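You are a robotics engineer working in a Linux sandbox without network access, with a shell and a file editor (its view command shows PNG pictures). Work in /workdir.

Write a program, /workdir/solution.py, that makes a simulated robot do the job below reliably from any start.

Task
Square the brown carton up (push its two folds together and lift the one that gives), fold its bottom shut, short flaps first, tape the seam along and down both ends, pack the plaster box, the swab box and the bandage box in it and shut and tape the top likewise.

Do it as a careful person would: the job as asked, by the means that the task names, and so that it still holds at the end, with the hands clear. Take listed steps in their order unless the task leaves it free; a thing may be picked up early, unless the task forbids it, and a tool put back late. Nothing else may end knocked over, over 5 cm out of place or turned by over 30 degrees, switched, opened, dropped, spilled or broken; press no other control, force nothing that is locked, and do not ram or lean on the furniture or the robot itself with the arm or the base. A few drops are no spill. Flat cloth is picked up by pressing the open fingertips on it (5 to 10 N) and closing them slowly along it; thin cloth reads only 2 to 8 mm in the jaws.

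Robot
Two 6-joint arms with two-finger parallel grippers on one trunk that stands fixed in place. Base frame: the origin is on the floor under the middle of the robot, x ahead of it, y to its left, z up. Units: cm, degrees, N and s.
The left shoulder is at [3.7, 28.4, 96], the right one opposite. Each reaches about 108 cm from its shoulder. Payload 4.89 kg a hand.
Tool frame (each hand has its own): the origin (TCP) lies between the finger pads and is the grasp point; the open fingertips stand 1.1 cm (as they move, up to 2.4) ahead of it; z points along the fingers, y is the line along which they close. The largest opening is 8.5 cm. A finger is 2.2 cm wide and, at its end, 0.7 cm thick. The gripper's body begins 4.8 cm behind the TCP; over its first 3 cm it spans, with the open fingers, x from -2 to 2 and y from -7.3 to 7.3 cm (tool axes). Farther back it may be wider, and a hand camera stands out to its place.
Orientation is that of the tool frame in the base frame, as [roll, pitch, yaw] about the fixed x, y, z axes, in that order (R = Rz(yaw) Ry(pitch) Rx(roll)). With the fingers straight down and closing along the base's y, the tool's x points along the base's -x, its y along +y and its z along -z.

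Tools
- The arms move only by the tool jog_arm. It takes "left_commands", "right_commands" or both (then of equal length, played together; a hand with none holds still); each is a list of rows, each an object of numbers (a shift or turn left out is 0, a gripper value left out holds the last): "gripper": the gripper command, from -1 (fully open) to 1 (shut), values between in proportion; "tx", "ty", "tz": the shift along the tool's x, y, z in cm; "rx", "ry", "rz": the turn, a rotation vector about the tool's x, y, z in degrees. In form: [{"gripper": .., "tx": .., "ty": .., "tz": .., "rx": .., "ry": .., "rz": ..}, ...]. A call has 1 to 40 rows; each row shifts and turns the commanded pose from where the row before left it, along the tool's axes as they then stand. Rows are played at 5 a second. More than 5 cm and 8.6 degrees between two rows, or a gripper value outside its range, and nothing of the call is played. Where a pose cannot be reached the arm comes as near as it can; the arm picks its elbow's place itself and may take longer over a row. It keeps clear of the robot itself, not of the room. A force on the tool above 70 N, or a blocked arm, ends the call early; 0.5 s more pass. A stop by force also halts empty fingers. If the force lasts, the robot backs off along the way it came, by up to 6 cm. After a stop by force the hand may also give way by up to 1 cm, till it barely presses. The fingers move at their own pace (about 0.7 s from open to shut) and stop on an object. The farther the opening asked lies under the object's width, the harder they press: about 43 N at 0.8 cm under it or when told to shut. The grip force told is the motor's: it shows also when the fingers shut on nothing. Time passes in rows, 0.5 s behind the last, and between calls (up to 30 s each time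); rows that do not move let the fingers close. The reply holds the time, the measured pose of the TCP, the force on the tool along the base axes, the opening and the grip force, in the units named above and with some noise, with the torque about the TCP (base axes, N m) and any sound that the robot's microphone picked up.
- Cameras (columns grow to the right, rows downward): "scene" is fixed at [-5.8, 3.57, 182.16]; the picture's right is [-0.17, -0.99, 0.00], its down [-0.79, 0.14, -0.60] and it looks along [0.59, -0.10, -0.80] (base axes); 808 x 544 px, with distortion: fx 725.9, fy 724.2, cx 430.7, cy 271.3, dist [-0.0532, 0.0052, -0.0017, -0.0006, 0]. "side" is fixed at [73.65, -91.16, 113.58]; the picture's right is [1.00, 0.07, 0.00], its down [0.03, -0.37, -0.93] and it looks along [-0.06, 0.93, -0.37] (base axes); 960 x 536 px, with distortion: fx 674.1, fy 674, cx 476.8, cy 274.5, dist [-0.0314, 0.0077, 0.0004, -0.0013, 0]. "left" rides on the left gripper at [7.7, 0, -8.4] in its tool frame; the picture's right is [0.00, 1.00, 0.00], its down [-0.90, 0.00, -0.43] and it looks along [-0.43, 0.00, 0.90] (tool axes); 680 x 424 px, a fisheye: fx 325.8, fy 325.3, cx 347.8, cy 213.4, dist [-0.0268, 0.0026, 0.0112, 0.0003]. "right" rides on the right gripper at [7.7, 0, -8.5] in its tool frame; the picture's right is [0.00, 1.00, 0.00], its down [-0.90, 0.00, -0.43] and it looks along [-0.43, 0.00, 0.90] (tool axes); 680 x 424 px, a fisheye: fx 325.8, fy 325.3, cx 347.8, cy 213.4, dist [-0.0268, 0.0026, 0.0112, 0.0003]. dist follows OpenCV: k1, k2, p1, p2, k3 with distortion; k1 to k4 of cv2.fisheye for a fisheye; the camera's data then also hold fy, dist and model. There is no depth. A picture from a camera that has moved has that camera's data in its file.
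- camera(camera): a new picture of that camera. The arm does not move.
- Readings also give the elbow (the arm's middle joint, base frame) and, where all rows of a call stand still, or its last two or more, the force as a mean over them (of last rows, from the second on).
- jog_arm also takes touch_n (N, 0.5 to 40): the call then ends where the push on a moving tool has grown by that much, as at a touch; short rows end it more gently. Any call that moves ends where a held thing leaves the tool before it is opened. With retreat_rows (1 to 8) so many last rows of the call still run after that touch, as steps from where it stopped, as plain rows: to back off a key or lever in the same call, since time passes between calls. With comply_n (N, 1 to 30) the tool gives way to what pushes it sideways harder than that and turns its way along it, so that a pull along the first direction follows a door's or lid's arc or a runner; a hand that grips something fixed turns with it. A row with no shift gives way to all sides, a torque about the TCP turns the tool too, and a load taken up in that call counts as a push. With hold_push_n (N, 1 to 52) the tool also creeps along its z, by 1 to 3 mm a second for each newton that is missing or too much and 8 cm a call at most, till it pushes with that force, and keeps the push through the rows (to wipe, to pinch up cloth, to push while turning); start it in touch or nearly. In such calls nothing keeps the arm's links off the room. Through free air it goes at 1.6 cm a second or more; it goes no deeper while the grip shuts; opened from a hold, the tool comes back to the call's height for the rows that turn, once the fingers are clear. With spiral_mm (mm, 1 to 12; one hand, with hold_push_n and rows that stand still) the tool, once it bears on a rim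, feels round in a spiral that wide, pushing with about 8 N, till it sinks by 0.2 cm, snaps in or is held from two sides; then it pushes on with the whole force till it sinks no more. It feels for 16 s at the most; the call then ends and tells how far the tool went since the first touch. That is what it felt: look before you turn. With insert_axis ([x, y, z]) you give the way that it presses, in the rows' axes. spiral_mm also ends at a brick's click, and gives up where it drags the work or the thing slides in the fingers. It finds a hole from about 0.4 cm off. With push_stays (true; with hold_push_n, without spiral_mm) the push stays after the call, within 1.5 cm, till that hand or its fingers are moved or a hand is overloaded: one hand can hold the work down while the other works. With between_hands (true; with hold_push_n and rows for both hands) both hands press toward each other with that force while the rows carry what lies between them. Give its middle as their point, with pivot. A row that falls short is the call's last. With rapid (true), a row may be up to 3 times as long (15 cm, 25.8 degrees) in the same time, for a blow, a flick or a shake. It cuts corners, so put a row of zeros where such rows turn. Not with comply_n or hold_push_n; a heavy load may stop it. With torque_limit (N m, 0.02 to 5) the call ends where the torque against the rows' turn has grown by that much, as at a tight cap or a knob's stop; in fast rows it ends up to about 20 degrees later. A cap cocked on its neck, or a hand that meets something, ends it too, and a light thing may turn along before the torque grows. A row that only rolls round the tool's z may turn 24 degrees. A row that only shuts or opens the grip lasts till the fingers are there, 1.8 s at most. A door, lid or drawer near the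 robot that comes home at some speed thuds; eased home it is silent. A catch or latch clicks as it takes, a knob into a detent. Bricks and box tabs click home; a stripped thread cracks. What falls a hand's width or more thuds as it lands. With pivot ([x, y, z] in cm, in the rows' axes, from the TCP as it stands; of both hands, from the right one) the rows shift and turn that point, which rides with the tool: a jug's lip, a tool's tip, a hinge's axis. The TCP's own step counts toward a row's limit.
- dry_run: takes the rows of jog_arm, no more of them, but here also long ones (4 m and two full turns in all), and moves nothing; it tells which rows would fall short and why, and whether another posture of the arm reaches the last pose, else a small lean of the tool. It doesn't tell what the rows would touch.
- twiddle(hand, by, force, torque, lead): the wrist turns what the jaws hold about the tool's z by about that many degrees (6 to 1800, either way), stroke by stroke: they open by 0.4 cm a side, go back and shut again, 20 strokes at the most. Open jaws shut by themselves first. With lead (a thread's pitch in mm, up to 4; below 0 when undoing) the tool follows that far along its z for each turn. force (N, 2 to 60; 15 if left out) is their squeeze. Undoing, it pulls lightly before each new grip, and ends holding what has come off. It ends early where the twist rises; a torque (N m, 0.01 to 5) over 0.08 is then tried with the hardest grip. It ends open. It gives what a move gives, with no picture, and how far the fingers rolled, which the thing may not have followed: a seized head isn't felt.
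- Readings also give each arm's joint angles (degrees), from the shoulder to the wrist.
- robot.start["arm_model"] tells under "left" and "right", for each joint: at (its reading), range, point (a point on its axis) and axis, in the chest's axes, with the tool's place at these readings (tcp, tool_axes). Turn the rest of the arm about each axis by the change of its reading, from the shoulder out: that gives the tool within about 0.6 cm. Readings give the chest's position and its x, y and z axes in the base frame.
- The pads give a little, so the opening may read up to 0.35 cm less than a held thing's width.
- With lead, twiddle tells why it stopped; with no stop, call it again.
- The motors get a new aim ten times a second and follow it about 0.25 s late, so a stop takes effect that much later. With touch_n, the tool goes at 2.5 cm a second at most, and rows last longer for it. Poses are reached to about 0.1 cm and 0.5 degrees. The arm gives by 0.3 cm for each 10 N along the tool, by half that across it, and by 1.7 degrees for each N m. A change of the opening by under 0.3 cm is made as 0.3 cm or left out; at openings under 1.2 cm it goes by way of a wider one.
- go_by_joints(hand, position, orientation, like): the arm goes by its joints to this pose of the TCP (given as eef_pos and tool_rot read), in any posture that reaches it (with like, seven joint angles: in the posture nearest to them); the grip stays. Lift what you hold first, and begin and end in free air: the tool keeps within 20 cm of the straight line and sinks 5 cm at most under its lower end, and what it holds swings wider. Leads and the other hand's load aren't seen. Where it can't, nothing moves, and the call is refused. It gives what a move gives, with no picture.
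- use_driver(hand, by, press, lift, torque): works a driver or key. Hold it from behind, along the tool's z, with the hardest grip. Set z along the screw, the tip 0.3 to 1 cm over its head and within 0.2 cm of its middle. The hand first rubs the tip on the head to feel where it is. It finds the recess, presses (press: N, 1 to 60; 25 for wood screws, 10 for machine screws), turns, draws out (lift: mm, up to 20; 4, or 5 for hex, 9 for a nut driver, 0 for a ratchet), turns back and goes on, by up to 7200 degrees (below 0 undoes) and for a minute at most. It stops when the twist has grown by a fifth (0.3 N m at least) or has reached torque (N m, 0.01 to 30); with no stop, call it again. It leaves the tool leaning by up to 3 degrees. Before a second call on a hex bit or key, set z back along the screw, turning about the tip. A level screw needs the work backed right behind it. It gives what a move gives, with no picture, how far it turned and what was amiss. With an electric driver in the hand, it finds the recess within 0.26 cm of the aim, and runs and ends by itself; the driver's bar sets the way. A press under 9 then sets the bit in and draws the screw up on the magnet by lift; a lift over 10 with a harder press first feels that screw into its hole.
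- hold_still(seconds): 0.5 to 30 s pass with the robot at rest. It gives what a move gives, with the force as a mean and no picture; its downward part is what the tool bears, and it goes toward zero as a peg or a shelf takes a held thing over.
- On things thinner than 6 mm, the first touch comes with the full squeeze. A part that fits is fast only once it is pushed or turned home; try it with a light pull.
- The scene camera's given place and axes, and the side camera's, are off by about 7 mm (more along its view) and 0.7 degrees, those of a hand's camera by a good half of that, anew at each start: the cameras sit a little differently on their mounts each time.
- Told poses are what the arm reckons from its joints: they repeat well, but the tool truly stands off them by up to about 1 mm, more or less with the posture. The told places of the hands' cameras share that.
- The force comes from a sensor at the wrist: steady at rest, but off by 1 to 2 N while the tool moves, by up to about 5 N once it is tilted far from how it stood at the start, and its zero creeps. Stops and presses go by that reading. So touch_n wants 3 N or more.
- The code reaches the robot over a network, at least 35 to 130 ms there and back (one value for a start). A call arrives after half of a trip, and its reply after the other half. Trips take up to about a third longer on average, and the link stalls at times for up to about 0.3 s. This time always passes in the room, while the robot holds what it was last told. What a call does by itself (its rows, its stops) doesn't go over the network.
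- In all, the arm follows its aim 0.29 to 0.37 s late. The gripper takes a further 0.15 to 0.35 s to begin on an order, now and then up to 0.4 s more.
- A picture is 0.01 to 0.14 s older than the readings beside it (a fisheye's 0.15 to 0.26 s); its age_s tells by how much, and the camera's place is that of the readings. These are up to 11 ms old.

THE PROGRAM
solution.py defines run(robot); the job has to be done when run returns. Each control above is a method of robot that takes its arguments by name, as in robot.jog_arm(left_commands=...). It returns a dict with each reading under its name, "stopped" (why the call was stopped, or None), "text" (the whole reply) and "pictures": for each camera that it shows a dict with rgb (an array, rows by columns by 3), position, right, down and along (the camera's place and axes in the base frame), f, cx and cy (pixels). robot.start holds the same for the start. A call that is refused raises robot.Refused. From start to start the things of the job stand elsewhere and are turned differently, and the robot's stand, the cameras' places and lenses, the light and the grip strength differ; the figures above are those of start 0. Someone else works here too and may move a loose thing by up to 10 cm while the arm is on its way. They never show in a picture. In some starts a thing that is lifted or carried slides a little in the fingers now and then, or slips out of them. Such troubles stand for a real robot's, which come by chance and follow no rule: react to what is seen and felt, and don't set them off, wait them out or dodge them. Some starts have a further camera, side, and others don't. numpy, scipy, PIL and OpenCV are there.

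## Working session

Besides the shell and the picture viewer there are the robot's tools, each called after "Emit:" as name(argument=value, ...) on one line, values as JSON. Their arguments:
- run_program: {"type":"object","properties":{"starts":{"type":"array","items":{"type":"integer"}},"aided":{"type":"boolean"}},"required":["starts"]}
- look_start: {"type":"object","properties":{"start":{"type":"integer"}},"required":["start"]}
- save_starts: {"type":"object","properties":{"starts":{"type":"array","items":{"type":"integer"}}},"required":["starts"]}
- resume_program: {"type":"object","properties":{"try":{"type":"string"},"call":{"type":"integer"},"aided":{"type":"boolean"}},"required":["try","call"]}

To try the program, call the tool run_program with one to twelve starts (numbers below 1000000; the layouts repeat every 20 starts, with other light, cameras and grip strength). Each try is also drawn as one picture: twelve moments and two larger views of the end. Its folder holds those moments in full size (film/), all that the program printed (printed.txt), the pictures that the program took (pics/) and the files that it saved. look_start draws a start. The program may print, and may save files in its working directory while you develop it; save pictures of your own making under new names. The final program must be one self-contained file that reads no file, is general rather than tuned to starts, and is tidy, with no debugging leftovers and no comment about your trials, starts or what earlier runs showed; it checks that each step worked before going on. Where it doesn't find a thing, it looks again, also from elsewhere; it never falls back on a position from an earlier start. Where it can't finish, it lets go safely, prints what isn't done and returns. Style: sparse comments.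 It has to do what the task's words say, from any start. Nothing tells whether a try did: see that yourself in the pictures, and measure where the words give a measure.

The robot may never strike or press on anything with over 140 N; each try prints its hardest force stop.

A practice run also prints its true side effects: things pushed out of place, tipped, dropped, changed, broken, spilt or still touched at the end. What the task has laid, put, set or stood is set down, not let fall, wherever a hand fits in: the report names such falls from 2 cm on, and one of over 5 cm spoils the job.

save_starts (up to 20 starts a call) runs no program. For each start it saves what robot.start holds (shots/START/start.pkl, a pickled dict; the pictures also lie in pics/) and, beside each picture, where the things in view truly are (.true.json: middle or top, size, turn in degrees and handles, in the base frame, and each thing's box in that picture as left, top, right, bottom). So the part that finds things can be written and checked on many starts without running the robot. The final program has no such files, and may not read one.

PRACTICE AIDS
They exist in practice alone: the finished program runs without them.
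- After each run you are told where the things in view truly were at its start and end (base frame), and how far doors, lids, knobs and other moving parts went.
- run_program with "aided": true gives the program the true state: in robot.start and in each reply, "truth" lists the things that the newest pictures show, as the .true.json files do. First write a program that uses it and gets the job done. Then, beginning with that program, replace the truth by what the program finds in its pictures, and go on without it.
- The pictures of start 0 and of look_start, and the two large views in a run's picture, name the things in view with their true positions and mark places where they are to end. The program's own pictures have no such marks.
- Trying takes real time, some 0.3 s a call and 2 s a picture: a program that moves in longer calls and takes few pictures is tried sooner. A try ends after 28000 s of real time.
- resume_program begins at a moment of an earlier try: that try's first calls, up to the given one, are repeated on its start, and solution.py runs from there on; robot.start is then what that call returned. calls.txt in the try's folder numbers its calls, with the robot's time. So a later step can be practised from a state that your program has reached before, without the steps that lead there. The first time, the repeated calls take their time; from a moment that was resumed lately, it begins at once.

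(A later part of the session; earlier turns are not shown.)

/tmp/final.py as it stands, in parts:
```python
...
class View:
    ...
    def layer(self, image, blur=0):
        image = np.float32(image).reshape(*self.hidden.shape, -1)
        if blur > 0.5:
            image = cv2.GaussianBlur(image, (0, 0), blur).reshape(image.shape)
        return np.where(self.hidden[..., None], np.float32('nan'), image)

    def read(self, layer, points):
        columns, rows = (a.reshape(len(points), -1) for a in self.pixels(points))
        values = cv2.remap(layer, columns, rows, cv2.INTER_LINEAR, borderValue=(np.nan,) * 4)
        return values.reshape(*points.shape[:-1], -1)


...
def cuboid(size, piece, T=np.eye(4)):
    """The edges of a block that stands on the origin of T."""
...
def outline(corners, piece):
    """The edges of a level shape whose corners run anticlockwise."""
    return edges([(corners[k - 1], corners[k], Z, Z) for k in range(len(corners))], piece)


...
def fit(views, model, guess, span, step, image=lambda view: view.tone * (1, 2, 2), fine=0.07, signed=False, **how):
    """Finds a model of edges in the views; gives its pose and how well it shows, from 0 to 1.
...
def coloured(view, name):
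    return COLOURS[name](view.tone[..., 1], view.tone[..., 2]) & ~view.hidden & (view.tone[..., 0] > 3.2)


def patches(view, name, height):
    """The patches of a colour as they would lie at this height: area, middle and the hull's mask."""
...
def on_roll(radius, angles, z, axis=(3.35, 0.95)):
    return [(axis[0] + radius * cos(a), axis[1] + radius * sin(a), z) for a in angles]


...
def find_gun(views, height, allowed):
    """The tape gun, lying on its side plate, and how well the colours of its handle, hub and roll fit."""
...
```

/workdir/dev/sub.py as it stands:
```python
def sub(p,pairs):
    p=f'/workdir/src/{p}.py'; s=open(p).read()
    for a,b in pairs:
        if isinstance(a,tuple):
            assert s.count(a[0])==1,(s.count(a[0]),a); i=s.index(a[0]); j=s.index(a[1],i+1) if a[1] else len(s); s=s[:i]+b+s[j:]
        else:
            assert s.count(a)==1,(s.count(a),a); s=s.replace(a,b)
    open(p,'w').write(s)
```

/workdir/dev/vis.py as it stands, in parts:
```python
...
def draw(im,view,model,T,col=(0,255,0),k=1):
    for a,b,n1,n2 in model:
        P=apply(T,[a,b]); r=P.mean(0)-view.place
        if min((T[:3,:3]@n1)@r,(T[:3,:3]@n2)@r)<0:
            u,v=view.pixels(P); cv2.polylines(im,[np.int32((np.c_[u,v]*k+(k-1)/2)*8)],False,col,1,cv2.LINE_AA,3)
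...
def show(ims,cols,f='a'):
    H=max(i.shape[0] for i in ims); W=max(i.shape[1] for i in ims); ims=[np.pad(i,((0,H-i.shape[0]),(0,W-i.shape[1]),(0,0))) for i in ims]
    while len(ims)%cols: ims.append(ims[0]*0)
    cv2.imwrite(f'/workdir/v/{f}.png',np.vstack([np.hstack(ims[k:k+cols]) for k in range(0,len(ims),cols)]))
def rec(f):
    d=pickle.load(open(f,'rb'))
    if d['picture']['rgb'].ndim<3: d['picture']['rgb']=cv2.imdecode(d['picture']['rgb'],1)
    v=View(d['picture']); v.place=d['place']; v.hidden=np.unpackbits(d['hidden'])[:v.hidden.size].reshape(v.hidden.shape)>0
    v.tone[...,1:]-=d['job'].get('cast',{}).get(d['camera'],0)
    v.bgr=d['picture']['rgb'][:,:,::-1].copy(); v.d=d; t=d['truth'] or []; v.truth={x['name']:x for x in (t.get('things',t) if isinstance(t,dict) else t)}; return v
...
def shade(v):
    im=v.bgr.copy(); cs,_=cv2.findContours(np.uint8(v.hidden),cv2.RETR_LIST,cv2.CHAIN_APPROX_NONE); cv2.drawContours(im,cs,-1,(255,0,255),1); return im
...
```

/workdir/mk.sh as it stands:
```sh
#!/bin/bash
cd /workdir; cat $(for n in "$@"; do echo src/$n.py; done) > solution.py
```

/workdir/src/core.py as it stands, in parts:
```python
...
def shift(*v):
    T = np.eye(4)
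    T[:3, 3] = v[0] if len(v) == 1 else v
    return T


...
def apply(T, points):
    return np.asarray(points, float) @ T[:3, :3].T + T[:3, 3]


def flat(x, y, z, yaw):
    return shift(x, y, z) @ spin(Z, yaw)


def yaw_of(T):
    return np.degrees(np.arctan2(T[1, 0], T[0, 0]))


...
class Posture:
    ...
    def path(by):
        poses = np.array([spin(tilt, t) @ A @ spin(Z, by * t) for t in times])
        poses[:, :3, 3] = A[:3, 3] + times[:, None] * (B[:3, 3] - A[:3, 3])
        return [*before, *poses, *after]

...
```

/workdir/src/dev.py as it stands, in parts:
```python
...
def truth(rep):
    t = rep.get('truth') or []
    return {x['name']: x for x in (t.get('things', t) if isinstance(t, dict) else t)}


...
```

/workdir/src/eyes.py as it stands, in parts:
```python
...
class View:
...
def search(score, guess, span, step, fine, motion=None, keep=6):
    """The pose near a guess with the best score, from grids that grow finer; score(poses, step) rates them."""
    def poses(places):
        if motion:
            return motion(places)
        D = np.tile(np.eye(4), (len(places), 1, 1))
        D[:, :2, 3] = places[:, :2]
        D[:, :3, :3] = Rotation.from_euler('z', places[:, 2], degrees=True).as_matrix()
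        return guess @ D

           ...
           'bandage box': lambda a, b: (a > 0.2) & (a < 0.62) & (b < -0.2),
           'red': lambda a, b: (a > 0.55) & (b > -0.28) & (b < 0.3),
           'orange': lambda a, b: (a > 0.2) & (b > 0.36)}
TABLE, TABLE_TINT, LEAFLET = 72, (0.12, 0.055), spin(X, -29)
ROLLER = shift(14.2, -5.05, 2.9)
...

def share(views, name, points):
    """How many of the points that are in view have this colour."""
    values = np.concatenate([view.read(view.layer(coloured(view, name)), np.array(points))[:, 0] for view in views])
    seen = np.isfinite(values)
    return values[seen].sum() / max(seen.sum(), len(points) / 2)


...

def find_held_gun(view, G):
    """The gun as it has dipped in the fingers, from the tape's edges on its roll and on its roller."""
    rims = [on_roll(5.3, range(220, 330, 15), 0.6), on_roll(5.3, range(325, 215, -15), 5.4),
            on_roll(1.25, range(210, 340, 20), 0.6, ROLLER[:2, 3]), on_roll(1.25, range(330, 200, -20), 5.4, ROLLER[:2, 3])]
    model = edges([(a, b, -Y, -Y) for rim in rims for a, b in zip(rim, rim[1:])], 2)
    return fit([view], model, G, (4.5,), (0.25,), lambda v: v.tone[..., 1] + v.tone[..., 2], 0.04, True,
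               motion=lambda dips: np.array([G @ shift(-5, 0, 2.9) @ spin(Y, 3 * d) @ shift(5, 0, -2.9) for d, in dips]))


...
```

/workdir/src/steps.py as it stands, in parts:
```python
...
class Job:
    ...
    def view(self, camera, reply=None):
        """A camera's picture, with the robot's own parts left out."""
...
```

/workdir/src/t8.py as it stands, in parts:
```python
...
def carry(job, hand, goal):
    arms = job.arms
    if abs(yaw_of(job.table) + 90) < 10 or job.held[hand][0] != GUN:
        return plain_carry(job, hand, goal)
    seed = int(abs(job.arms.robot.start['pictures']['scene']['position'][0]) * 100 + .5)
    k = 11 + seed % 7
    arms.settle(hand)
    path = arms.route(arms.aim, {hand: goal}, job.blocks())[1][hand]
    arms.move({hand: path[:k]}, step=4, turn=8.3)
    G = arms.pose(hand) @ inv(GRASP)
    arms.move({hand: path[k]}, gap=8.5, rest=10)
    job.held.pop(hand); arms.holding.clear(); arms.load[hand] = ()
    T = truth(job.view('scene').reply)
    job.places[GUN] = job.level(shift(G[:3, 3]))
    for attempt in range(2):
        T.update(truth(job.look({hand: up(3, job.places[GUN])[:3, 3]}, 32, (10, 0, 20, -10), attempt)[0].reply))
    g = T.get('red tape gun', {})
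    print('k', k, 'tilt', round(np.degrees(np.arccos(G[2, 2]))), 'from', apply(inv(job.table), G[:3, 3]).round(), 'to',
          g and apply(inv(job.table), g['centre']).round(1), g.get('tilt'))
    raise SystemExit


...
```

View /workdir/v/a.png

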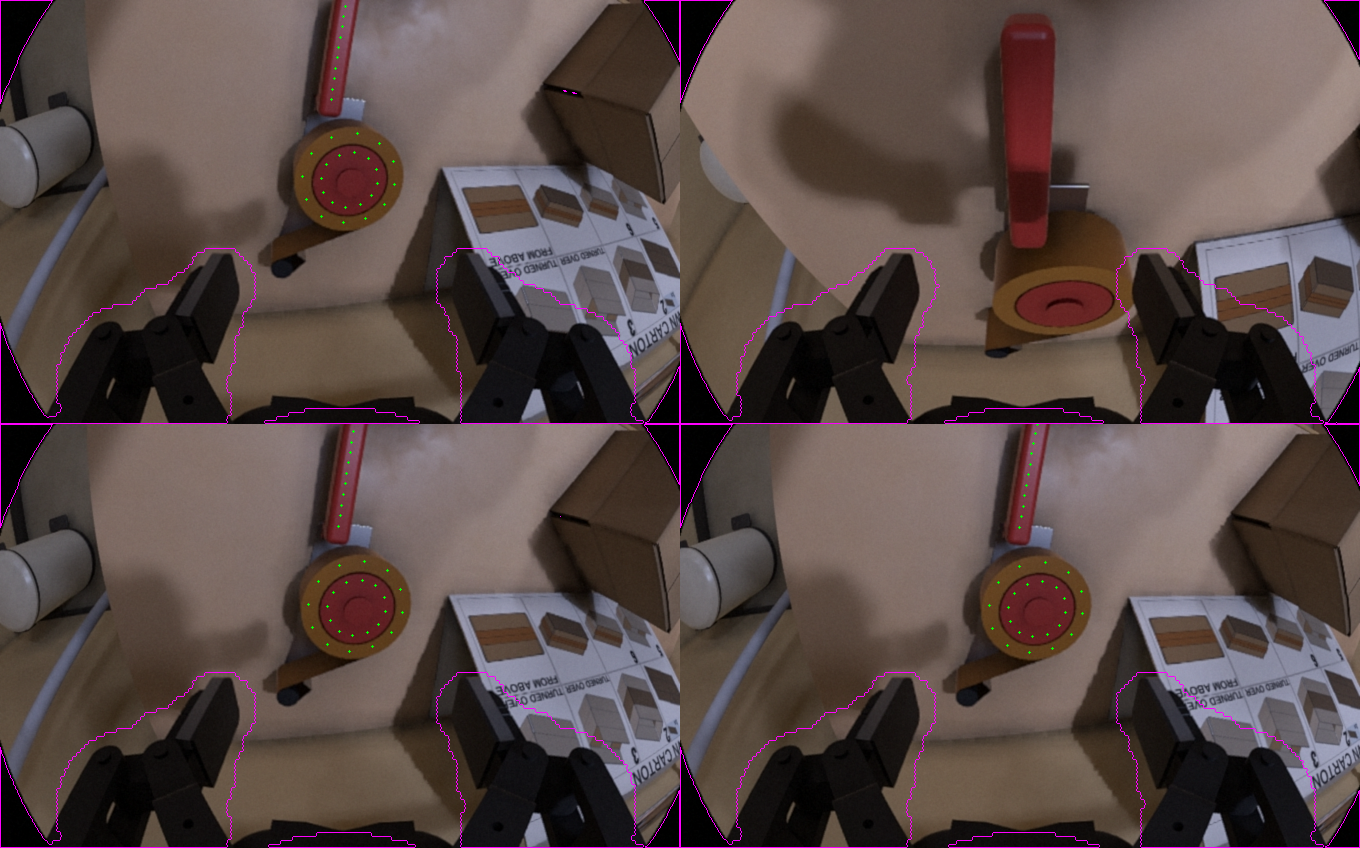

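```bash
cd /workdir; cat > /tmp/a.py <<'E'
exec(open('/workdir/dev/vis.py').read())
def truthG(v):
    t=v.truth.get('red tape gun')
    return None if t is None or t.get('tilt',0)>5 else flat(*t['centre'][:2],72,t['yaw'])
for k in (16,17,19,20,21):
    v=rec(f'runs/052_start123/view_{k:03d}.pkl'); G=truthG(v)
    print(k,v.truth['red tape gun']['centre'],v.d['job']['cast'])
    G0,s=find_gun([rec('runs/052_start123/view_016.pkl')],72,lambda p:True)
    print(v.read(v.layer(v.tone),apply(G0,[(a,-1.71,4.3) for a in range(-14,-3,2)])).T)
    print([(round(a),m.round()) for a,m,_ in patches(v,'red',76)])
E
python3 /tmp/a.py
```

```text
Traceback (most recent call last):
  File "/tmp/a.py", line 7, in <module>
    print(k,v.truth['red tape gun']['centre'],v.d['job']['cast'])
            ~~~~~~~^^^^^^^^^^^^^^^^
KeyError: 'red tape gun'
```

```bash
cd /workdir; sed -i "s/print(k,v.truth\['red tape gun'\]\['centre'\],/print(k,v.truth.get('red tape gun',{}).get('centre'),/" /tmp/a.py; python3 /tmp/a.py
```

```text
16 None {'left': array([0.04, 0.05], dtype=float32), 'right': array([0.02, 0.02], dtype=float32)}
[[  nan  4.7   4.63  4.52  4.4   4.31]
 [  nan  0.4   0.46  0.55  0.65  0.74]
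 [  nan -0.24 -0.23 -0.21 -0.19 -0.18]]
[(24, array([ 42., -57.,  76.])), (46, array([ 54., -56.,  76.]))]
17 None {'left': array([0.04, 0.05], dtype=float32), 'right': array([0.02, 0.02], dtype=float32)}
[[ 4.34  4.23  4.14  4.05  4.    3.95]
 [ 0.74  0.84  0.91  0.96  0.98  1.  ]
 [-0.19 -0.15 -0.14 -0.12 -0.14 -0.1 ]]
[(32, array([ 41., -57.,  76.])), (44, array([ 55., -56.,  76.]))]
19 None {'left': array([0.04, 0.05], dtype=float32), 'right': array([0.02, 0.02], dtype=float32)}
[[ 4.37  4.27  4.23  4.13  4.05  4.  ]
 [ 0.76  0.86  0.89  0.93  0.98  1.  ]
 [-0.19 -0.18 -0.13 -0.12 -0.13 -0.08]]
[(34, array([ 41., -57.,  76.])), (44, array([ 55., -56.,  76.]))]
20 [50.3, -56.7, 74.9] {'left': array([0.04, 0.05], dtype=float32), 'right': array([0.02, 0.02], dtype=float32)}
[[ 3.73  3.98  4.12  3.51  3.44  4.01]
 [ 1.06  1.02  1.03  0.97  0.93  1.02]
 [-0.03 -0.07 -0.08  0.05  0.11 -0.04]]
[(30, array([ 41., -57.,  76.])), (50, array([ 57., -56.,  76.]))]
21 None {'left': array([0.04, 0.05], dtype=float32), 'right': array([0.02, 0.02], dtype=float32)}
[[  nan  4.7   4.64  4.52  4.4   4.29]
 [  nan  0.39  0.45  0.55  0.66  0.76]
 [  nan -0.23 -0.23 -0.23 -0.21 -0.2 ]]
[(26, array([ 42., -57.,  76.])), (45, array([ 54., -56.,  76.]))]
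```

```bash
cd /workdir; cat > /tmp/a.py <<'E'
exec(open('/workdir/dev/vis.py').read())
v=rec('runs/052_start123/view_020.pkl'); height=72
G0,s=find_gun([rec('runs/052_start123/view_016.pkl')],72,lambda p:True)
def model(piece):
    return np.vstack([cuboid((12.6, 2.2, 2.9), piece, shift(-8.8, -1.71, 1.4)), outline(on_roll(3.7, range(0, 360, 20), 5.7), piece)])
im=shade(v); im[coloured(v,'red')]//=2
draw(im,v,model(2),G0)
for a,m,_ in patches(v,'red',76):
    G,s=fit([v], model(2), flat(*m[:2], height, 0), (12, 12, 180), (1.5, 1.5, 8), lambda view: 0.2 * np.float32(coloured(view, 'red')), 0.4)
    print((inv(G0)@G)[:2,3],yaw_of(inv(G0)@G),s); draw(im,v,model(2),G,(255,0,0))
print(fit([v], model(2), G0, (1, 1, 3), (.5,.5,1), lambda view: 0.2 * np.float32(coloured(view, 'red')), 0.4)[1], apply(inv(G0),v.place))
show([im],1)
E
python3 /tmp/a.py
```

```text
[4.46 4.2 ] -131.24999999999997 0.5096247792243958
[4.29 4.18] -129.25 0.5389496684074402
0.41482145646039176 [-17.93  -1.58  16.9 ]
```

View /workdir/v/a.png

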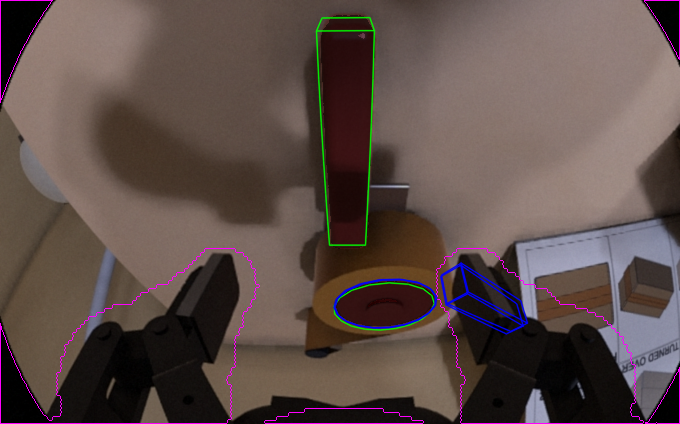

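```bash
cd /workdir; cat > /tmp/e.py <<'E'
exec(open('/workdir/dev/sub.py').read())
sub('eyes',[
("""           'red': lambda a, b: (a > 0.55) & (b > -0.28) & (b < 0.3),
""","""           'red': lambda a, b: (a > 0.55) & (b > -0.28) & (b < 0.3),
           'shiny red': lambda a, b: (a > 0.32) & (b > -0.33) & (b < 0.2),
"""),
(("def share(views, name, points):","def find_held_gun"),'''def shares(views, parts, poses, blur=0):
    """For each pose, and each of its parts (a colour and points), how many of the points show that colour."""
    found = []
    for name, points in parts:
        points = np.float32(points) @ poses[:, :3, :3].transpose(0, 2, 1) + poses[:, None, :3, 3]
        values = np.hstack([view.read(view.layer(coloured(view, name), blur), points)[..., 0] for view in views])
        found.append(np.nansum(values, 1) / np.maximum(np.isfinite(values).sum(1), 0.7 * points.shape[1]))
    return np.array(found).T


def find_gun(views, height, allowed):
    """The tape gun, lying on its side plate, and how well the colours of its handle, hub and roll fit."""
    parts = (('shiny red', [(a, -1.71, 4.3) for a in range(-14, -3)]), ('red', on_roll(2.8, range(0, 360, 30), 5.6)),
             ('orange', on_roll(4.6, range(0, 360, 30), 5.5)))
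    model = np.vstack([cuboid((12.6, 2.2, 2.9), 1.3, shift(-8.8, -1.71, 1.4)), outline(on_roll(3.7, range(0, 360, 20), 5.7), 1.3)])
    seen = [(view, middle) for view in views for area, middle, _ in patches(view, 'red', height + 4)
            if area > 12 and allowed(middle)]
    best, tried = (None, 0), []
    for _, middle in seen:
        if any(norm(middle - other) < 6 for other in tried):
            continue
        tried.append(middle)
        near = list({view: 0 for view, other in seen if norm(middle - other) < 16})
        G, _ = search(lambda poses, step: shares(near, parts, poses, 5 * step).sum(1), flat(*middle[:2], height, 0),
                      (12, 12, 180), (1.5, 1.5, 8), 0.4)
        G, _ = fit(near, model, G, (1.2, 1.2, 6), (0.2, 0.2, 1), lambda v: v.tone[..., 1] - v.tone[..., 2] / 2, keep=2)
        best = max(best, (G, shares(near, parts, G[None]).min()), key=lambda f: f[1])
    return best


'''),
])
E
cp src/eyes.py /tmp/eyes_old.py; python3 /tmp/e.py; grep -n "share(" src/*.py
cat > /tmp/a.py <<'E'
exec(open('/workdir/dev/vis.py').read())
import re,os
old={}; exec(open('/workdir/src/core.py').read()+open('/tmp/eyes_old.py').read(),old)
cases=[]
for f in sorted(glob.glob('runs/04[78]_start*/log.txt')+glob.glob('runs/052_start*/log.txt')):
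    ks=sorted({int(k) for k in re.findall(r'SEE #(\d+) red tape gun',open(f).read())})
    cases+=[(os.path.dirname(f),k) for k in ks]
cases.append(('runs/052_start123',20))
print(len(cases))
out=[]
for d,k in cases[::2]+cases[-1:]:
    v=rec(f'{d}/view_{k:03d}.pkl'); h=v.d['job']['table'][2,3]
    t0=time.time(); G,s=find_gun([v],h,lambda p:True); t1=time.time()-t0
    G0,s0=old['find_gun']([v],h,lambda p:True)
    e=None if G is None or G0 is None else np.r_[(inv(G0)@G)[:2,3],yaw_of(inv(G0)@G)]
    if s<.9 or e is None or abs(e[:2]).max()>.15 or abs(e[2])>.8: print(d,k,round(s,2),round(s0,2),e,v.truth.get('red tape gun',{}).get('tilt'))
    out.append(t1)
print(np.mean(out))
E
time python3 /tmp/a.py
```

```text
157
runs/047_start66 15 1.0 0.93 [0.44 0.03 0.25] 0
runs/047_start71 15 0.75 0.75 [-0. -0. -0.] 0
runs/047_start71 43 0.75 0.75 [-0.01  0.03  0.  ] 0
runs/048_start103 32 0.84 1.0 [ 0.   -0.01 -0.  ] 0
runs/052_start100 15 0.99 1.0 [-0.22  0.01 -0.  ] 0
runs/052_start143 5 0.67 0.66 [-0.02 -0.01 -0.25] 0
runs/052_start123 20 1.0 0 None 0
runs/052_start123 20 1.0 0 None 0
0.3869477778673172
real	1m39.932s
user	1m35.470s
sys	0m5.555s
```

```bash
cd /workdir; grep -h "SEE #1[56] red" runs/047_start66/log.txt runs/052_start100/log.txt; cat > /tmp/a.py <<'E'
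exec(open('/workdir/dev/vis.py').read())
ims=[]
for d,k in (('047_start66',15),('048_start103',32),('047_start71',15),('052_start143',5)):
    v=rec(f'runs/{d}/view_{k:03d}.pkl'); h=v.d['job']['table'][2,3]
    G,s=find_gun([v],h,lambda p:True); im=shade(v)
    parts = (('shiny red', [(a, -1.71, 4.3) for a in range(-14, -3)]), ('red', on_roll(2.8, range(0, 360, 30), 5.6)),('orange', on_roll(4.6, range(0, 360, 30), 5.5)))
    print(shares([v],parts,G[None]))
    model = np.vstack([cuboid((12.6, 2.2, 2.9), 1.3, shift(-8.8, -1.71, 1.4)), outline(on_roll(3.7, range(0, 360, 20), 5.7), 1.3)])
    draw(im,v,model,G); ims.append(im)
show(ims,2)
E
python3 /tmp/a.py
```

```text
SEE #15 red tape gun at [32.4 -5.6] 82 err [-0.44 -0.01] -0.5 0.93 
SEE #15 red tape gun at [ 32.8 -10. ] 90 err [-0.41 -0.15] 0.0 1.0 
[[1. 1. 1.]]
[[0.84 1.   1.  ]]
[[1.   1.   0.75]]
[[1.   0.67 0.67]]
```

View /workdir/v/a.png

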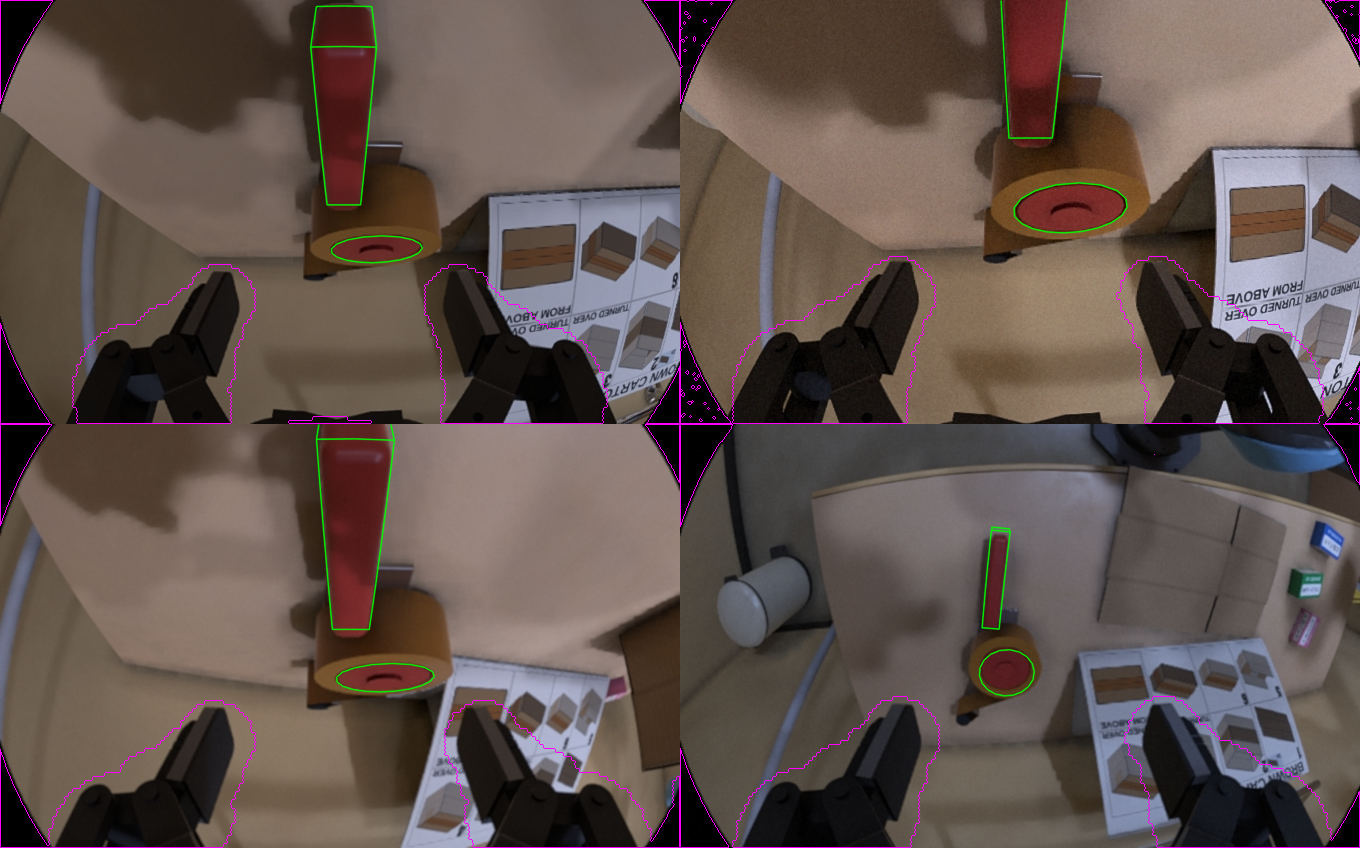

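```bash
cd /workdir; ./mk.sh core eyes steps dev t1; python3 -c "import ast;ast.parse(open('solution.py').read())"
```

```text
(no output)
```

Emit:
run_program(starts=[203,204,205,207,208,209,213,214,215,217,219], aided=false)

```text
start 203: the program ran to its end; ended at 310 s after 111 calls; force stops 0; side effects: carton gun is still touched; picture: runs/053_start203/film.png
truly, at the start (base frame, cm): brown carton middle [40.9, -14.1, 72.2], turned -99.0 degrees; plaster box middle [31.5, 13.5, 73.6], turned -103.0 degrees; brown carton inside top [36.8, -13.4, 79.8], turned -99.0 degrees; swab box middle [41.6, 7.5, 73.9], turned -87.0 degrees; bandage box middle [52.6, 12.3, 73.8], turned 164.0 degrees; carton leaflet middle [64.5, -23.2, 85.3], turned -90.0 degrees; brown carton back top flap middle [47.2, -30.2, 73.1], turned to 0.0 degrees (shut 90.0, open 0.0); brown carton right top flap middle [46.2, -33.6, 72.4], turned to -0.0 degrees (shut 90.0, open 0.0); brown carton front top flap middle [49.5, -15.4, 72.2], turned to 0.0 degrees (shut 90.0, open 0.0); brown carton back wall middle [38.6, -28.9, 73.1], turned to 178.0 degrees (shut 90.0, open 0.0); brown carton left top flap middle [49.6, -11.9, 72.8], turned to 0.0 degrees (shut 90.0, open 0.0); brown carton right wall middle [38.1, -32.4, 72.4], turned to 2.0 degrees (shut 90.0, open 0.0); brown carton left wall middle [41.5, -10.6, 72.8], turned to 2.0 degrees (shut 90.0, open 0.0); red tape gun middle [50.3, -56.7, 74.9], turned -9.0 degrees; brown carton back bottom flap middle [30.1, -27.6, 73.1], turned to 0.0 degrees (shut 90.0, open 0.0); brown carton right bottom flap middle [29.9, -31.1, 72.4], turned to -0.0 degrees (shut 90.0, open 0.0)
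truly, at the end (base frame, cm): brown carton middle [36.1, -22.0, 84.4], turned -43.0 degrees; plaster box middle [31.5, 13.5, 73.6], turned -103.0 degrees; brown carton inside top [41.4, -16.4, 88.6], turned -43.0 degrees; swab box middle [41.6, 7.5, 73.9], turned -87.0 degrees; bandage box middle [52.6, 12.3, 73.8], turned 164.0 degrees; red tape gun middle [27.0, -2.2, 87.5], turned -46.0 degrees; brown carton left wall middle [33.1, -8.5, 84.4], turned to 92.2 degrees (shut 90.0, open 0.0); brown carton left bottom flap middle [35.9, -11.0, 88.8], turned to 90.0 degrees (shut 90.0, open 0.0); brown carton left top flap middle [33.1, -8.5, 76.2], turned to 0.0 degrees (shut 90.0, open 0.0); brown carton back bottom flap middle [43.6, -13.2, 89.2], turned to 90.3 degrees (shut 90.0, open 0.0); brown carton front bottom flap middle [38.8, -19.2, 89.2], turned to 90.3 degrees (shut 90.0, open 0.0); brown carton back wall middle [46.3, -10.4, 84.4], turned to 87.8 degrees (shut 90.0, open 0.0); brown carton right bottom flap middle [46.4, -21.3, 88.8], turned to 90.0 degrees (shut 90.0, open 0.0); brown carton back top flap middle [46.2, -10.5, 75.8], turned to 1.5 degrees (shut 90.0, open 0.0); brown carton front top flap middle [36.1, -21.9, 75.8], turned to 0.3 degrees (shut 90.0, open 0.0); brown carton right wall middle [49.3, -23.8, 84.4], turned to 92.2 degrees (shut 90.0, open 0.0)
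truly, parts that move: brown carton back top flap turns from 90 (shut) to 0 (open) degrees: 0 at the start, 0 to 2.7 on the way, 1.5 at the end; brown carton right top flap turns from 90 (shut) to 0 (open) degrees: -0 at the start, -0 to -0 on the way, -0 at the end; brown carton front top flap turns from 90 (shut) to 0 (open) degrees: 0 at the start, 0 to 2.4 on the way, 0.3 at the end; brown carton back wall turns from 90 (shut) to 0 (open) degrees: 178 at the start, 45.1 to 178 on the way, 87.8 at the end; brown carton left top flap turns from 90 (shut) to 0 (open) degrees: 0 at the start, 0 to 0 on the way, 0 at the end; brown carton right wall turns from 90 (shut) to 0 (open) degrees: 2 at the start, 2 to 134.9 on the way, 92.2 at the end; brown carton left wall turns from 90 (shut) to 0 (open) degrees: 2 at the start, 2 to 134.9 on the way, 92.2 at the end; brown carton back bottom flap turns from 90 (shut) to 0 (open) degrees: 0 at the start, -2.4 to 90.3 on the way, 90.3 at the end
Stopped: out of reach. Not done: shut and tape its bottom, turn it over, pack the plaster box, pack the swab box, pack the bandage box, shut and tape its top.
310.4 capped

start 204: the program ran to its end; ended at 605 s after 215 calls; force stops 0; side effects: none; picture: runs/053_start204/film.png
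truly, at the start (base frame, cm): brown carton middle [65.0, -18.4, 72.2], turned -51.0 degrees; plaster box middle [39.7, 4.4, 73.6], turned 57.0 degrees; brown carton inside top [61.7, -21.0, 79.8], turned -51.0 degrees; swab box middle [49.3, 2.2, 73.9], turned -134.0 degrees; bandage box middle [59.0, 12.6, 73.8], turned 91.0 degrees; brown carton back bottom flap middle [67.7, -35.5, 73.1], turned to 0.0 degrees (shut 90.0, open 0.0); brown carton right bottom flap middle [70.3, -37.9, 72.4], turned to -0.0 degrees (shut 90.0, open 0.0); brown carton back wall middle [74.4, -30.0, 73.1], turned to 178.0 degrees (shut 90.0, open 0.0); brown carton right wall middle [76.7, -32.7, 72.4], turned to 2.0 degrees (shut 90.0, open 0.0); carton leaflet middle [86.9, -3.2, 85.3], turned -45.0 degrees; brown carton front bottom flap middle [58.3, -23.8, 72.2], turned to 0.0 degrees (shut 90.0, open 0.0); brown carton back top flap middle [81.1, -24.5, 73.1], turned to 0.0 degrees (shut 90.0, open 0.0); brown carton left bottom flap middle [56.4, -20.9, 72.8], turned to 0.0 degrees (shut 90.0, open 0.0); brown carton right top flap middle [83.0, -27.5, 72.4], turned to -0.0 degrees (shut 90.0, open 0.0); brown carton left wall middle [62.7, -15.7, 72.8], turned to 2.0 degrees (shut 90.0, open 0.0); brown carton left top flap middle [69.1, -10.5, 72.8], turned to 0.0 degrees (shut 90.0, open 0.0)
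truly, at the end (base frame, cm): brown carton middle [66.9, -10.5, 77.0], turned -33.0 degrees; plaster box middle [66.9, -19.6, 74.3], turned -32.0 degrees; brown carton inside top [62.8, -17.0, 72.8], turned -33.0 degrees; swab box middle [58.2, -14.0, 74.6], turned 148.0 degrees; bandage box middle [66.6, -19.5, 77.7], turned 148.0 degrees; brown carton left top flap middle [56.6, -13.1, 81.4], turned to 90.0 degrees (shut 90.0, open 0.0); brown carton right top flap middle [69.0, -21.0, 81.4], turned to 90.0 degrees (shut 90.0, open 0.0); brown carton left wall middle [53.4, -11.0, 77.0], turned to 89.5 degrees (shut 90.0, open 0.0); brown carton right wall middle [72.2, -23.1, 77.0], turned to 89.5 degrees (shut 90.0, open 0.0); brown carton back top flap middle [60.8, -20.3, 81.8], turned to 90.1 degrees (shut 90.0, open 0.0); brown carton front top flap middle [64.9, -13.8, 81.8], turned to 90.3 degrees (shut 90.0, open 0.0); brown carton back wall middle [58.7, -23.5, 77.0], turned to 90.5 degrees (shut 90.0, open 0.0); brown carton left bottom flap middle [56.6, -13.1, 72.5], turned to 89.7 degrees (shut 90.0, open 0.0); brown carton right bottom flap middle [69.0, -21.0, 72.5], turned to 89.7 degrees (shut 90.0, open 0.0); red tape gun middle [93.1, -40.0, 74.9], turned 50.0 degrees; brown carton back bottom flap middle [60.8, -20.3, 72.2], turned to 90.0 degrees (shut 90.0, open 0.0)
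truly, parts that move: brown carton back bottom flap turns from 90 (shut) to 0 (open) degrees: 0 at the start, -2.8 to 90.3 on the way, 90 at the end; brown carton right bottom flap turns from 90 (shut) to 0 (open) degrees: -0 at the start, -0 to 92.6 on the way, 89.7 at the end; brown carton back wall turns from 90 (shut) to 0 (open) degrees: 178 at the start, 45.2 to 178 on the way, 90.5 at the end; brown carton right wall turns from 90 (shut) to 0 (open) degrees: 2 at the start, 2 to 134.8 on the way, 89.5 at the end; brown carton front bottom flap turns from 90 (shut) to 0 (open) degrees: 0 at the start, -1.5 to 90.5 on the way, 90 at the end; brown carton back top flap turns from 90 (shut) to 0 (open) degrees: 0 at the start, -37.2 to 90.3 on the way, 90.1 at the end; brown carton left bottom flap turns from 90 (shut) to 0 (open) degrees: 0 at the start, 0 to 99.4 on the way, 89.7 at the end; brown carton right top flap turns from 90 (shut) to 0 (open) degrees: -0 at the start, -0 to 96.7 on the way, 90 at the end
The carton is packed, and taped at both ends.
604.9 shut

start 205: the program ran to its end; ended at 610 s after 219 calls; force stops 0; side effects: none; picture: runs/053_start205/film.png
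truly, at the start (base frame, cm): brown carton middle [75.4, -16.9, 72.2], turned -51.0 degrees; plaster box middle [46.4, -1.4, 73.6], turned -30.0 degrees; brown carton inside top [72.2, -19.6, 79.8], turned -51.0 degrees; swab box middle [61.1, 2.8, 73.9], turned 30.0 degrees; bandage box middle [60.0, 15.3, 73.8], turned 141.0 degrees; brown carton back bottom flap middle [78.3, -34.0, 73.1], turned to 0.0 degrees (shut 90.0, open 0.0); brown carton right bottom flap middle [80.8, -36.4, 72.4], turned to -0.0 degrees (shut 90.0, open 0.0); brown carton front bottom flap middle [68.8, -22.4, 72.2], turned to 0.0 degrees (shut 90.0, open 0.0); brown carton left bottom flap middle [66.8, -19.4, 72.8], turned to 0.0 degrees (shut 90.0, open 0.0); brown carton back wall middle [85.0, -28.5, 73.1], turned to 178.0 degrees (shut 90.0, open 0.0); brown carton right wall middle [87.2, -31.2, 72.4], turned to 2.0 degrees (shut 90.0, open 0.0); brown carton left wall middle [73.2, -14.2, 72.8], turned to 2.0 degrees (shut 90.0, open 0.0); brown carton back top flap middle [91.6, -23.0, 73.1], turned to 0.0 degrees (shut 90.0, open 0.0); brown carton right top flap middle [93.6, -26.0, 72.4], turned to -0.0 degrees (shut 90.0, open 0.0); brown carton front top flap middle [82.1, -11.4, 72.2], turned to 0.0 degrees (shut 90.0, open 0.0); brown carton left top flap middle [79.6, -9.0, 72.8], turned to 0.0 degrees (shut 90.0, open 0.0)
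truly, at the end (base frame, cm): brown carton middle [72.0, -12.4, 77.0], turned -37.0 degrees; plaster box middle [71.5, -21.5, 74.3], turned -36.0 degrees; brown carton inside top [67.4, -18.5, 72.8], turned -37.0 degrees; swab box middle [63.6, -15.5, 74.6], turned 143.0 degrees; bandage box middle [71.0, -21.3, 77.7], turned 143.0 degrees; brown carton left top flap middle [61.6, -14.0, 81.4], turned to 90.0 degrees (shut 90.0, open 0.0); brown carton left wall middle [58.6, -11.7, 77.0], turned to 89.1 degrees (shut 90.0, open 0.0); brown carton right top flap middle [73.3, -23.1, 81.4], turned to 90.0 degrees (shut 90.0, open 0.0); brown carton front top flap middle [69.7, -15.4, 81.8], turned to 90.3 degrees (shut 90.0, open 0.0); brown carton back top flap middle [65.2, -21.7, 81.8], turned to 90.1 degrees (shut 90.0, open 0.0); brown carton right wall middle [76.3, -25.3, 77.0], turned to 89.1 degrees (shut 90.0, open 0.0); brown carton left bottom flap middle [61.6, -14.0, 72.5], turned to 89.7 degrees (shut 90.0, open 0.0); brown carton back wall middle [62.9, -24.7, 77.0], turned to 90.9 degrees (shut 90.0, open 0.0); brown carton front bottom flap middle [69.7, -15.4, 72.2], turned to 90.0 degrees (shut 90.0, open 0.0); brown carton right bottom flap middle [73.3, -23.1, 72.5], turned to 89.7 degrees (shut 90.0, open 0.0); brown carton back bottom flap middle [65.2, -21.7, 72.2], turned to 90.0 degrees (shut 90.0, open 0.0)
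truly, parts that move: brown carton back bottom flap turns from 90 (shut) to 0 (open) degrees: 0 at the start, 0 to 90.3 on the way, 90 at the end; brown carton right bottom flap turns from 90 (shut) to 0 (open) degrees: -0 at the start, -0 to 97.6 on the way, 89.7 at the end; brown carton front bottom flap turns from 90 (shut) to 0 (open) degrees: 0 at the start, 0 to 90.7 on the way, 90 at the end; brown carton left bottom flap turns from 90 (shut) to 0 (open) degrees: 0 at the start, 0 to 99.8 on the way, 89.7 at the end; brown carton back wall turns from 90 (shut) to 0 (open) degrees: 178 at the start, 45.5 to 178 on the way, 90.9 at the end; brown carton right wall turns from 90 (shut) to 0 (open) degrees: 2 at the start, 2 to 134.5 on the way, 89.1 at the end; brown carton left wall turns from 90 (shut) to 0 (open) degrees: 2 at the start, 2 to 134.5 on the way, 89.1 at the end; brown carton back top flap turns from 90 (shut) to 0 (open) degrees: 0 at the start, -34.6 to 90.6 on the way, 90.1 at the end
The carton is packed, and taped at both ends.
610.0 shut

start 207: the program ran to its end; ended at 617 s after 220 calls; force stops 0; side effects: none; picture: runs/053_start207/film.png
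truly, at the start (base frame, cm): brown carton middle [66.7, -10.3, 72.2], turned -44.0 degrees; plaster box middle [40.4, 3.3, 73.6], turned -78.0 degrees; brown carton inside top [63.7, -13.3, 79.8], turned -44.0 degrees; swab box middle [48.6, 12.0, 73.9], turned 65.0 degrees; bandage box middle [56.7, 18.6, 73.8], turned 137.0 degrees; brown carton back bottom flap middle [71.4, -26.9, 73.1], turned to 0.0 degrees (shut 90.0, open 0.0); brown carton front bottom flap middle [60.7, -16.4, 72.2], turned to 0.0 degrees (shut 90.0, open 0.0); brown carton left bottom flap middle [58.4, -13.7, 72.8], turned to 0.0 degrees (shut 90.0, open 0.0); brown carton right bottom flap middle [74.1, -29.1, 72.4], turned to -0.0 degrees (shut 90.0, open 0.0); brown carton back wall middle [77.4, -20.7, 73.1], turned to 178.0 degrees (shut 90.0, open 0.0); brown carton left wall middle [64.2, -7.8, 72.8], turned to 2.0 degrees (shut 90.0, open 0.0); brown carton right wall middle [79.9, -23.2, 72.4], turned to 2.0 degrees (shut 90.0, open 0.0); brown carton back top flap middle [83.4, -14.6, 73.1], turned to 0.0 degrees (shut 90.0, open 0.0); brown carton front top flap middle [72.7, -4.1, 72.2], turned to 0.0 degrees (shut 90.0, open 0.0); brown carton left top flap middle [70.0, -1.9, 72.8], turned to 0.0 degrees (shut 90.0, open 0.0); brown carton right top flap middle [85.7, -17.3, 72.4], turned to -0.0 degrees (shut 90.0, open 0.0)
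truly, at the end (base frame, cm): brown carton middle [65.2, -4.7, 77.0], turned -42.0 degrees; plaster box middle [63.8, -13.9, 74.3], turned -42.0 degrees; brown carton inside top [60.1, -10.4, 72.8], turned -42.0 degrees; swab box middle [56.4, -7.1, 74.6], turned 138.0 degrees; bandage box middle [63.7, -13.7, 77.7], turned 139.0 degrees; brown carton right top flap middle [65.6, -15.6, 81.4], turned to 90.0 degrees (shut 90.0, open 0.0); brown carton left top flap middle [54.8, -5.6, 81.4], turned to 90.0 degrees (shut 90.0, open 0.0); brown carton left wall middle [51.9, -3.1, 77.0], turned to 88.2 degrees (shut 90.0, open 0.0); brown carton right wall middle [68.5, -18.1, 77.0], turned to 88.2 degrees (shut 90.0, open 0.0); brown carton back top flap middle [57.8, -13.6, 81.8], turned to 90.1 degrees (shut 90.0, open 0.0); brown carton front top flap middle [62.7, -7.6, 81.8], turned to 90.3 degrees (shut 90.0, open 0.0); brown carton left bottom flap middle [54.8, -5.6, 72.5], turned to 89.7 degrees (shut 90.0, open 0.0); brown carton right bottom flap middle [65.6, -15.6, 72.5], turned to 89.7 degrees (shut 90.0, open 0.0); brown carton back wall middle [55.2, -16.4, 77.0], turned to 91.8 degrees (shut 90.0, open 0.0); red tape gun middle [94.8, -33.6, 74.9], turned 52.0 degrees; brown carton back bottom flap middle [57.8, -13.6, 72.2], turned to 90.0 degrees (shut 90.0, open 0.0)
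truly, parts that move: brown carton back bottom flap turns from 90 (shut) to 0 (open) degrees: 0 at the start, -1.9 to 90.3 on the way, 90 at the end; brown carton front bottom flap turns from 90 (shut) to 0 (open) degrees: 0 at the start, -1.4 to 90.8 on the way, 90 at the end; brown carton left bottom flap turns from 90 (shut) to 0 (open) degrees: 0 at the start, 0 to 99.1 on the way, 89.7 at the end; brown carton right bottom flap turns from 90 (shut) to 0 (open) degrees: -0 at the start, -0 to 96.8 on the way, 89.7 at the end; brown carton back wall turns from 90 (shut) to 0 (open) degrees: 178 at the start, 45.4 to 178 on the way, 91.8 at the end; brown carton left wall turns from 90 (shut) to 0 (open) degrees: 2 at the start, 2 to 134.6 on the way, 88.2 at the end; brown carton right wall turns from 90 (shut) to 0 (open) degrees: 2 at the start, 2 to 134.6 on the way, 88.2 at the end; brown carton back top flap turns from 90 (shut) to 0 (open) degrees: 0 at the start, -39.5 to 90.5 on the way, 90.1 at the end
The carton is packed, and taped at both ends.
616.9 shut

start 208: the program ran to its end; ended at 617 s after 231 calls; force stops 0; side effects: none; picture: runs/053_start208/film.png
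truly, at the start (base frame, cm): brown carton middle [71.5, -13.7, 72.2], turned -40.0 degrees; plaster box middle [43.4, 11.0, 73.6], turned -46.0 degrees; brown carton inside top [68.8, -16.9, 79.8], turned -40.0 degrees; swab box middle [49.1, 19.6, 73.9], turned -16.0 degrees; bandage box middle [57.9, 26.6, 73.8], turned 175.0 degrees; brown carton left bottom flap middle [63.5, -17.7, 72.8], turned to 0.0 degrees (shut 90.0, open 0.0); brown carton front bottom flap middle [65.9, -20.3, 72.2], turned to 0.0 degrees (shut 90.0, open 0.0); brown carton back bottom flap middle [77.4, -29.9, 73.1], turned to 0.0 degrees (shut 90.0, open 0.0); brown carton left wall middle [68.8, -11.4, 72.8], turned to 2.0 degrees (shut 90.0, open 0.0); brown carton right bottom flap middle [80.3, -31.9, 72.4], turned to -0.0 degrees (shut 90.0, open 0.0); brown carton back wall middle [82.9, -23.3, 73.1], turned to 178.0 degrees (shut 90.0, open 0.0); brown carton right wall middle [85.6, -25.6, 72.4], turned to 2.0 degrees (shut 90.0, open 0.0); brown carton left top flap middle [74.1, -5.1, 72.8], turned to 0.0 degrees (shut 90.0, open 0.0); brown carton front top flap middle [77.1, -7.1, 72.2], turned to 0.0 degrees (shut 90.0, open 0.0); brown carton back top flap middle [88.5, -16.7, 73.1], turned to 0.0 degrees (shut 90.0, open 0.0); brown carton right top flap middle [90.9, -19.3, 72.4], turned to -0.0 degrees (shut 90.0, open 0.0)
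truly, at the end (base frame, cm): brown carton middle [72.2, -1.6, 77.0], turned -31.0 degrees; plaster box middle [72.9, -10.9, 74.3], turned -31.0 degrees; brown carton inside top [68.2, -8.1, 72.8], turned -31.0 degrees; swab box middle [64.2, -5.7, 74.6], turned -32.0 degrees; bandage box middle [72.4, -10.5, 77.7], turned 149.0 degrees; brown carton left top flap middle [62.0, -4.3, 81.4], turned to 90.0 degrees (shut 90.0, open 0.0); brown carton right top flap middle [74.5, -12.0, 81.4], turned to 90.0 degrees (shut 90.0, open 0.0); brown carton left wall middle [58.7, -2.4, 77.0], turned to 89.8 degrees (shut 90.0, open 0.0); brown carton back top flap middle [66.3, -11.5, 81.8], turned to 90.1 degrees (shut 90.0, open 0.0); brown carton right wall middle [77.8, -14.0, 77.0], turned to 89.8 degrees (shut 90.0, open 0.0); brown carton front top flap middle [70.2, -4.8, 81.8], turned to 90.3 degrees (shut 90.0, open 0.0); brown carton back wall middle [64.3, -14.7, 77.0], turned to 90.2 degrees (shut 90.0, open 0.0); brown carton left bottom flap middle [62.0, -4.3, 72.5], turned to 89.7 degrees (shut 90.0, open 0.0); brown carton right bottom flap middle [74.5, -12.0, 72.5], turned to 89.7 degrees (shut 90.0, open 0.0); brown carton front bottom flap middle [70.2, -4.8, 72.2], turned to 90.0 degrees (shut 90.0, open 0.0); red tape gun middle [101.4, -29.5, 74.9], turned 35.0 degrees
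truly, parts that move: brown carton left bottom flap turns from 90 (shut) to 0 (open) degrees: 0 at the start, 0 to 100.7 on the way, 89.7 at the end; brown carton front bottom flap turns from 90 (shut) to 0 (open) degrees: 0 at the start, -0.7 to 90.4 on the way, 90 at the end; brown carton back bottom flap turns from 90 (shut) to 0 (open) degrees: 0 at the start, -1.5 to 90.3 on the way, 90 at the end; brown carton left wall turns from 90 (shut) to 0 (open) degrees: 2 at the start, 2 to 134.8 on the way, 89.8 at the end; brown carton right bottom flap turns from 90 (shut) to 0 (open) degrees: -0 at the start, -0 to 92.7 on the way, 89.7 at the end; brown carton back wall turns from 90 (shut) to 0 (open) degrees: 178 at the start, 45.2 to 178 on the way, 90.2 at the end; brown carton right wall turns from 90 (shut) to 0 (open) degrees: 2 at the start, 2 to 134.8 on the way, 89.8 at the end; brown carton left top flap turns from 90 (shut) to 0 (open) degrees: 0 at the start, 0 to 98.3 on the way, 90 at the end
The carton is packed, and taped at both ends.
617.0 shut

start 209: the program ran to its end; ended at 330 s after 97 calls; force stops 0; side effects: none; picture: runs/053_start209/film.png
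truly, at the start (base frame, cm): brown carton middle [75.0, -13.7, 72.2], turned -35.0 degrees; plaster box middle [48.2, 4.8, 73.6], turned -97.0 degrees; brown carton inside top [72.6, -17.2, 79.8], turned -35.0 degrees; swab box middle [58.9, 9.9, 73.9], turned -44.0 degrees; bandage box middle [69.1, 14.5, 73.8], turned -7.0 degrees; brown carton front bottom flap middle [70.0, -20.8, 72.2], turned to 0.0 degrees (shut 90.0, open 0.0); brown carton left bottom flap middle [67.4, -18.4, 72.8], turned to 0.0 degrees (shut 90.0, open 0.0); brown carton back bottom flap middle [82.3, -29.4, 73.1], turned to 0.0 degrees (shut 90.0, open 0.0); brown carton left wall middle [72.1, -11.7, 72.8], turned to 2.0 degrees (shut 90.0, open 0.0); brown carton right bottom flap middle [85.4, -31.1, 72.4], turned to -0.0 degrees (shut 90.0, open 0.0); brown carton back wall middle [87.2, -22.3, 73.1], turned to 178.0 degrees (shut 90.0, open 0.0); brown carton right wall middle [90.1, -24.4, 72.4], turned to 2.0 degrees (shut 90.0, open 0.0); brown carton left top flap middle [76.9, -5.0, 72.8], turned to 0.0 degrees (shut 90.0, open 0.0); brown carton front top flap middle [80.0, -6.7, 72.2], turned to 0.0 degrees (shut 90.0, open 0.0); brown carton back top flap middle [92.2, -15.3, 73.1], turned to 0.0 degrees (shut 90.0, open 0.0); brown carton right top flap middle [94.9, -17.6, 72.4], turned to -0.0 degrees (shut 90.0, open 0.0)
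truly, at the end (base frame, cm): brown carton middle [68.5, -22.9, 84.4], turned -45.0 degrees; plaster box middle [48.2, 4.8, 73.6], turned -97.0 degrees; brown carton inside top [74.0, -17.5, 88.6], turned -45.0 degrees; swab box middle [58.9, 9.9, 73.9], turned -44.0 degrees; bandage box middle [69.1, 14.5, 73.8], turned -7.0 degrees; brown carton front bottom flap middle [70.6, -20.8, 91.6], turned to 50.6 degrees (shut 90.0, open 0.0); brown carton right bottom flap middle [79.3, -22.8, 89.1], turned to 86.3 degrees (shut 90.0, open 0.0); brown carton left bottom flap middle [68.9, -12.3, 89.0], turned to 87.7 degrees (shut 90.0, open 0.0); brown carton back bottom flap middle [79.6, -12.2, 93.0], turned to 0.0 degrees (shut 90.0, open 0.0); brown carton left wall middle [66.2, -9.6, 84.4], turned to 89.0 degrees (shut 90.0, open 0.0); brown carton right wall middle [81.9, -25.5, 84.4], turned to 89.0 degrees (shut 90.0, open 0.0); brown carton back wall middle [79.6, -12.2, 84.4], turned to 91.0 degrees (shut 90.0, open 0.0)
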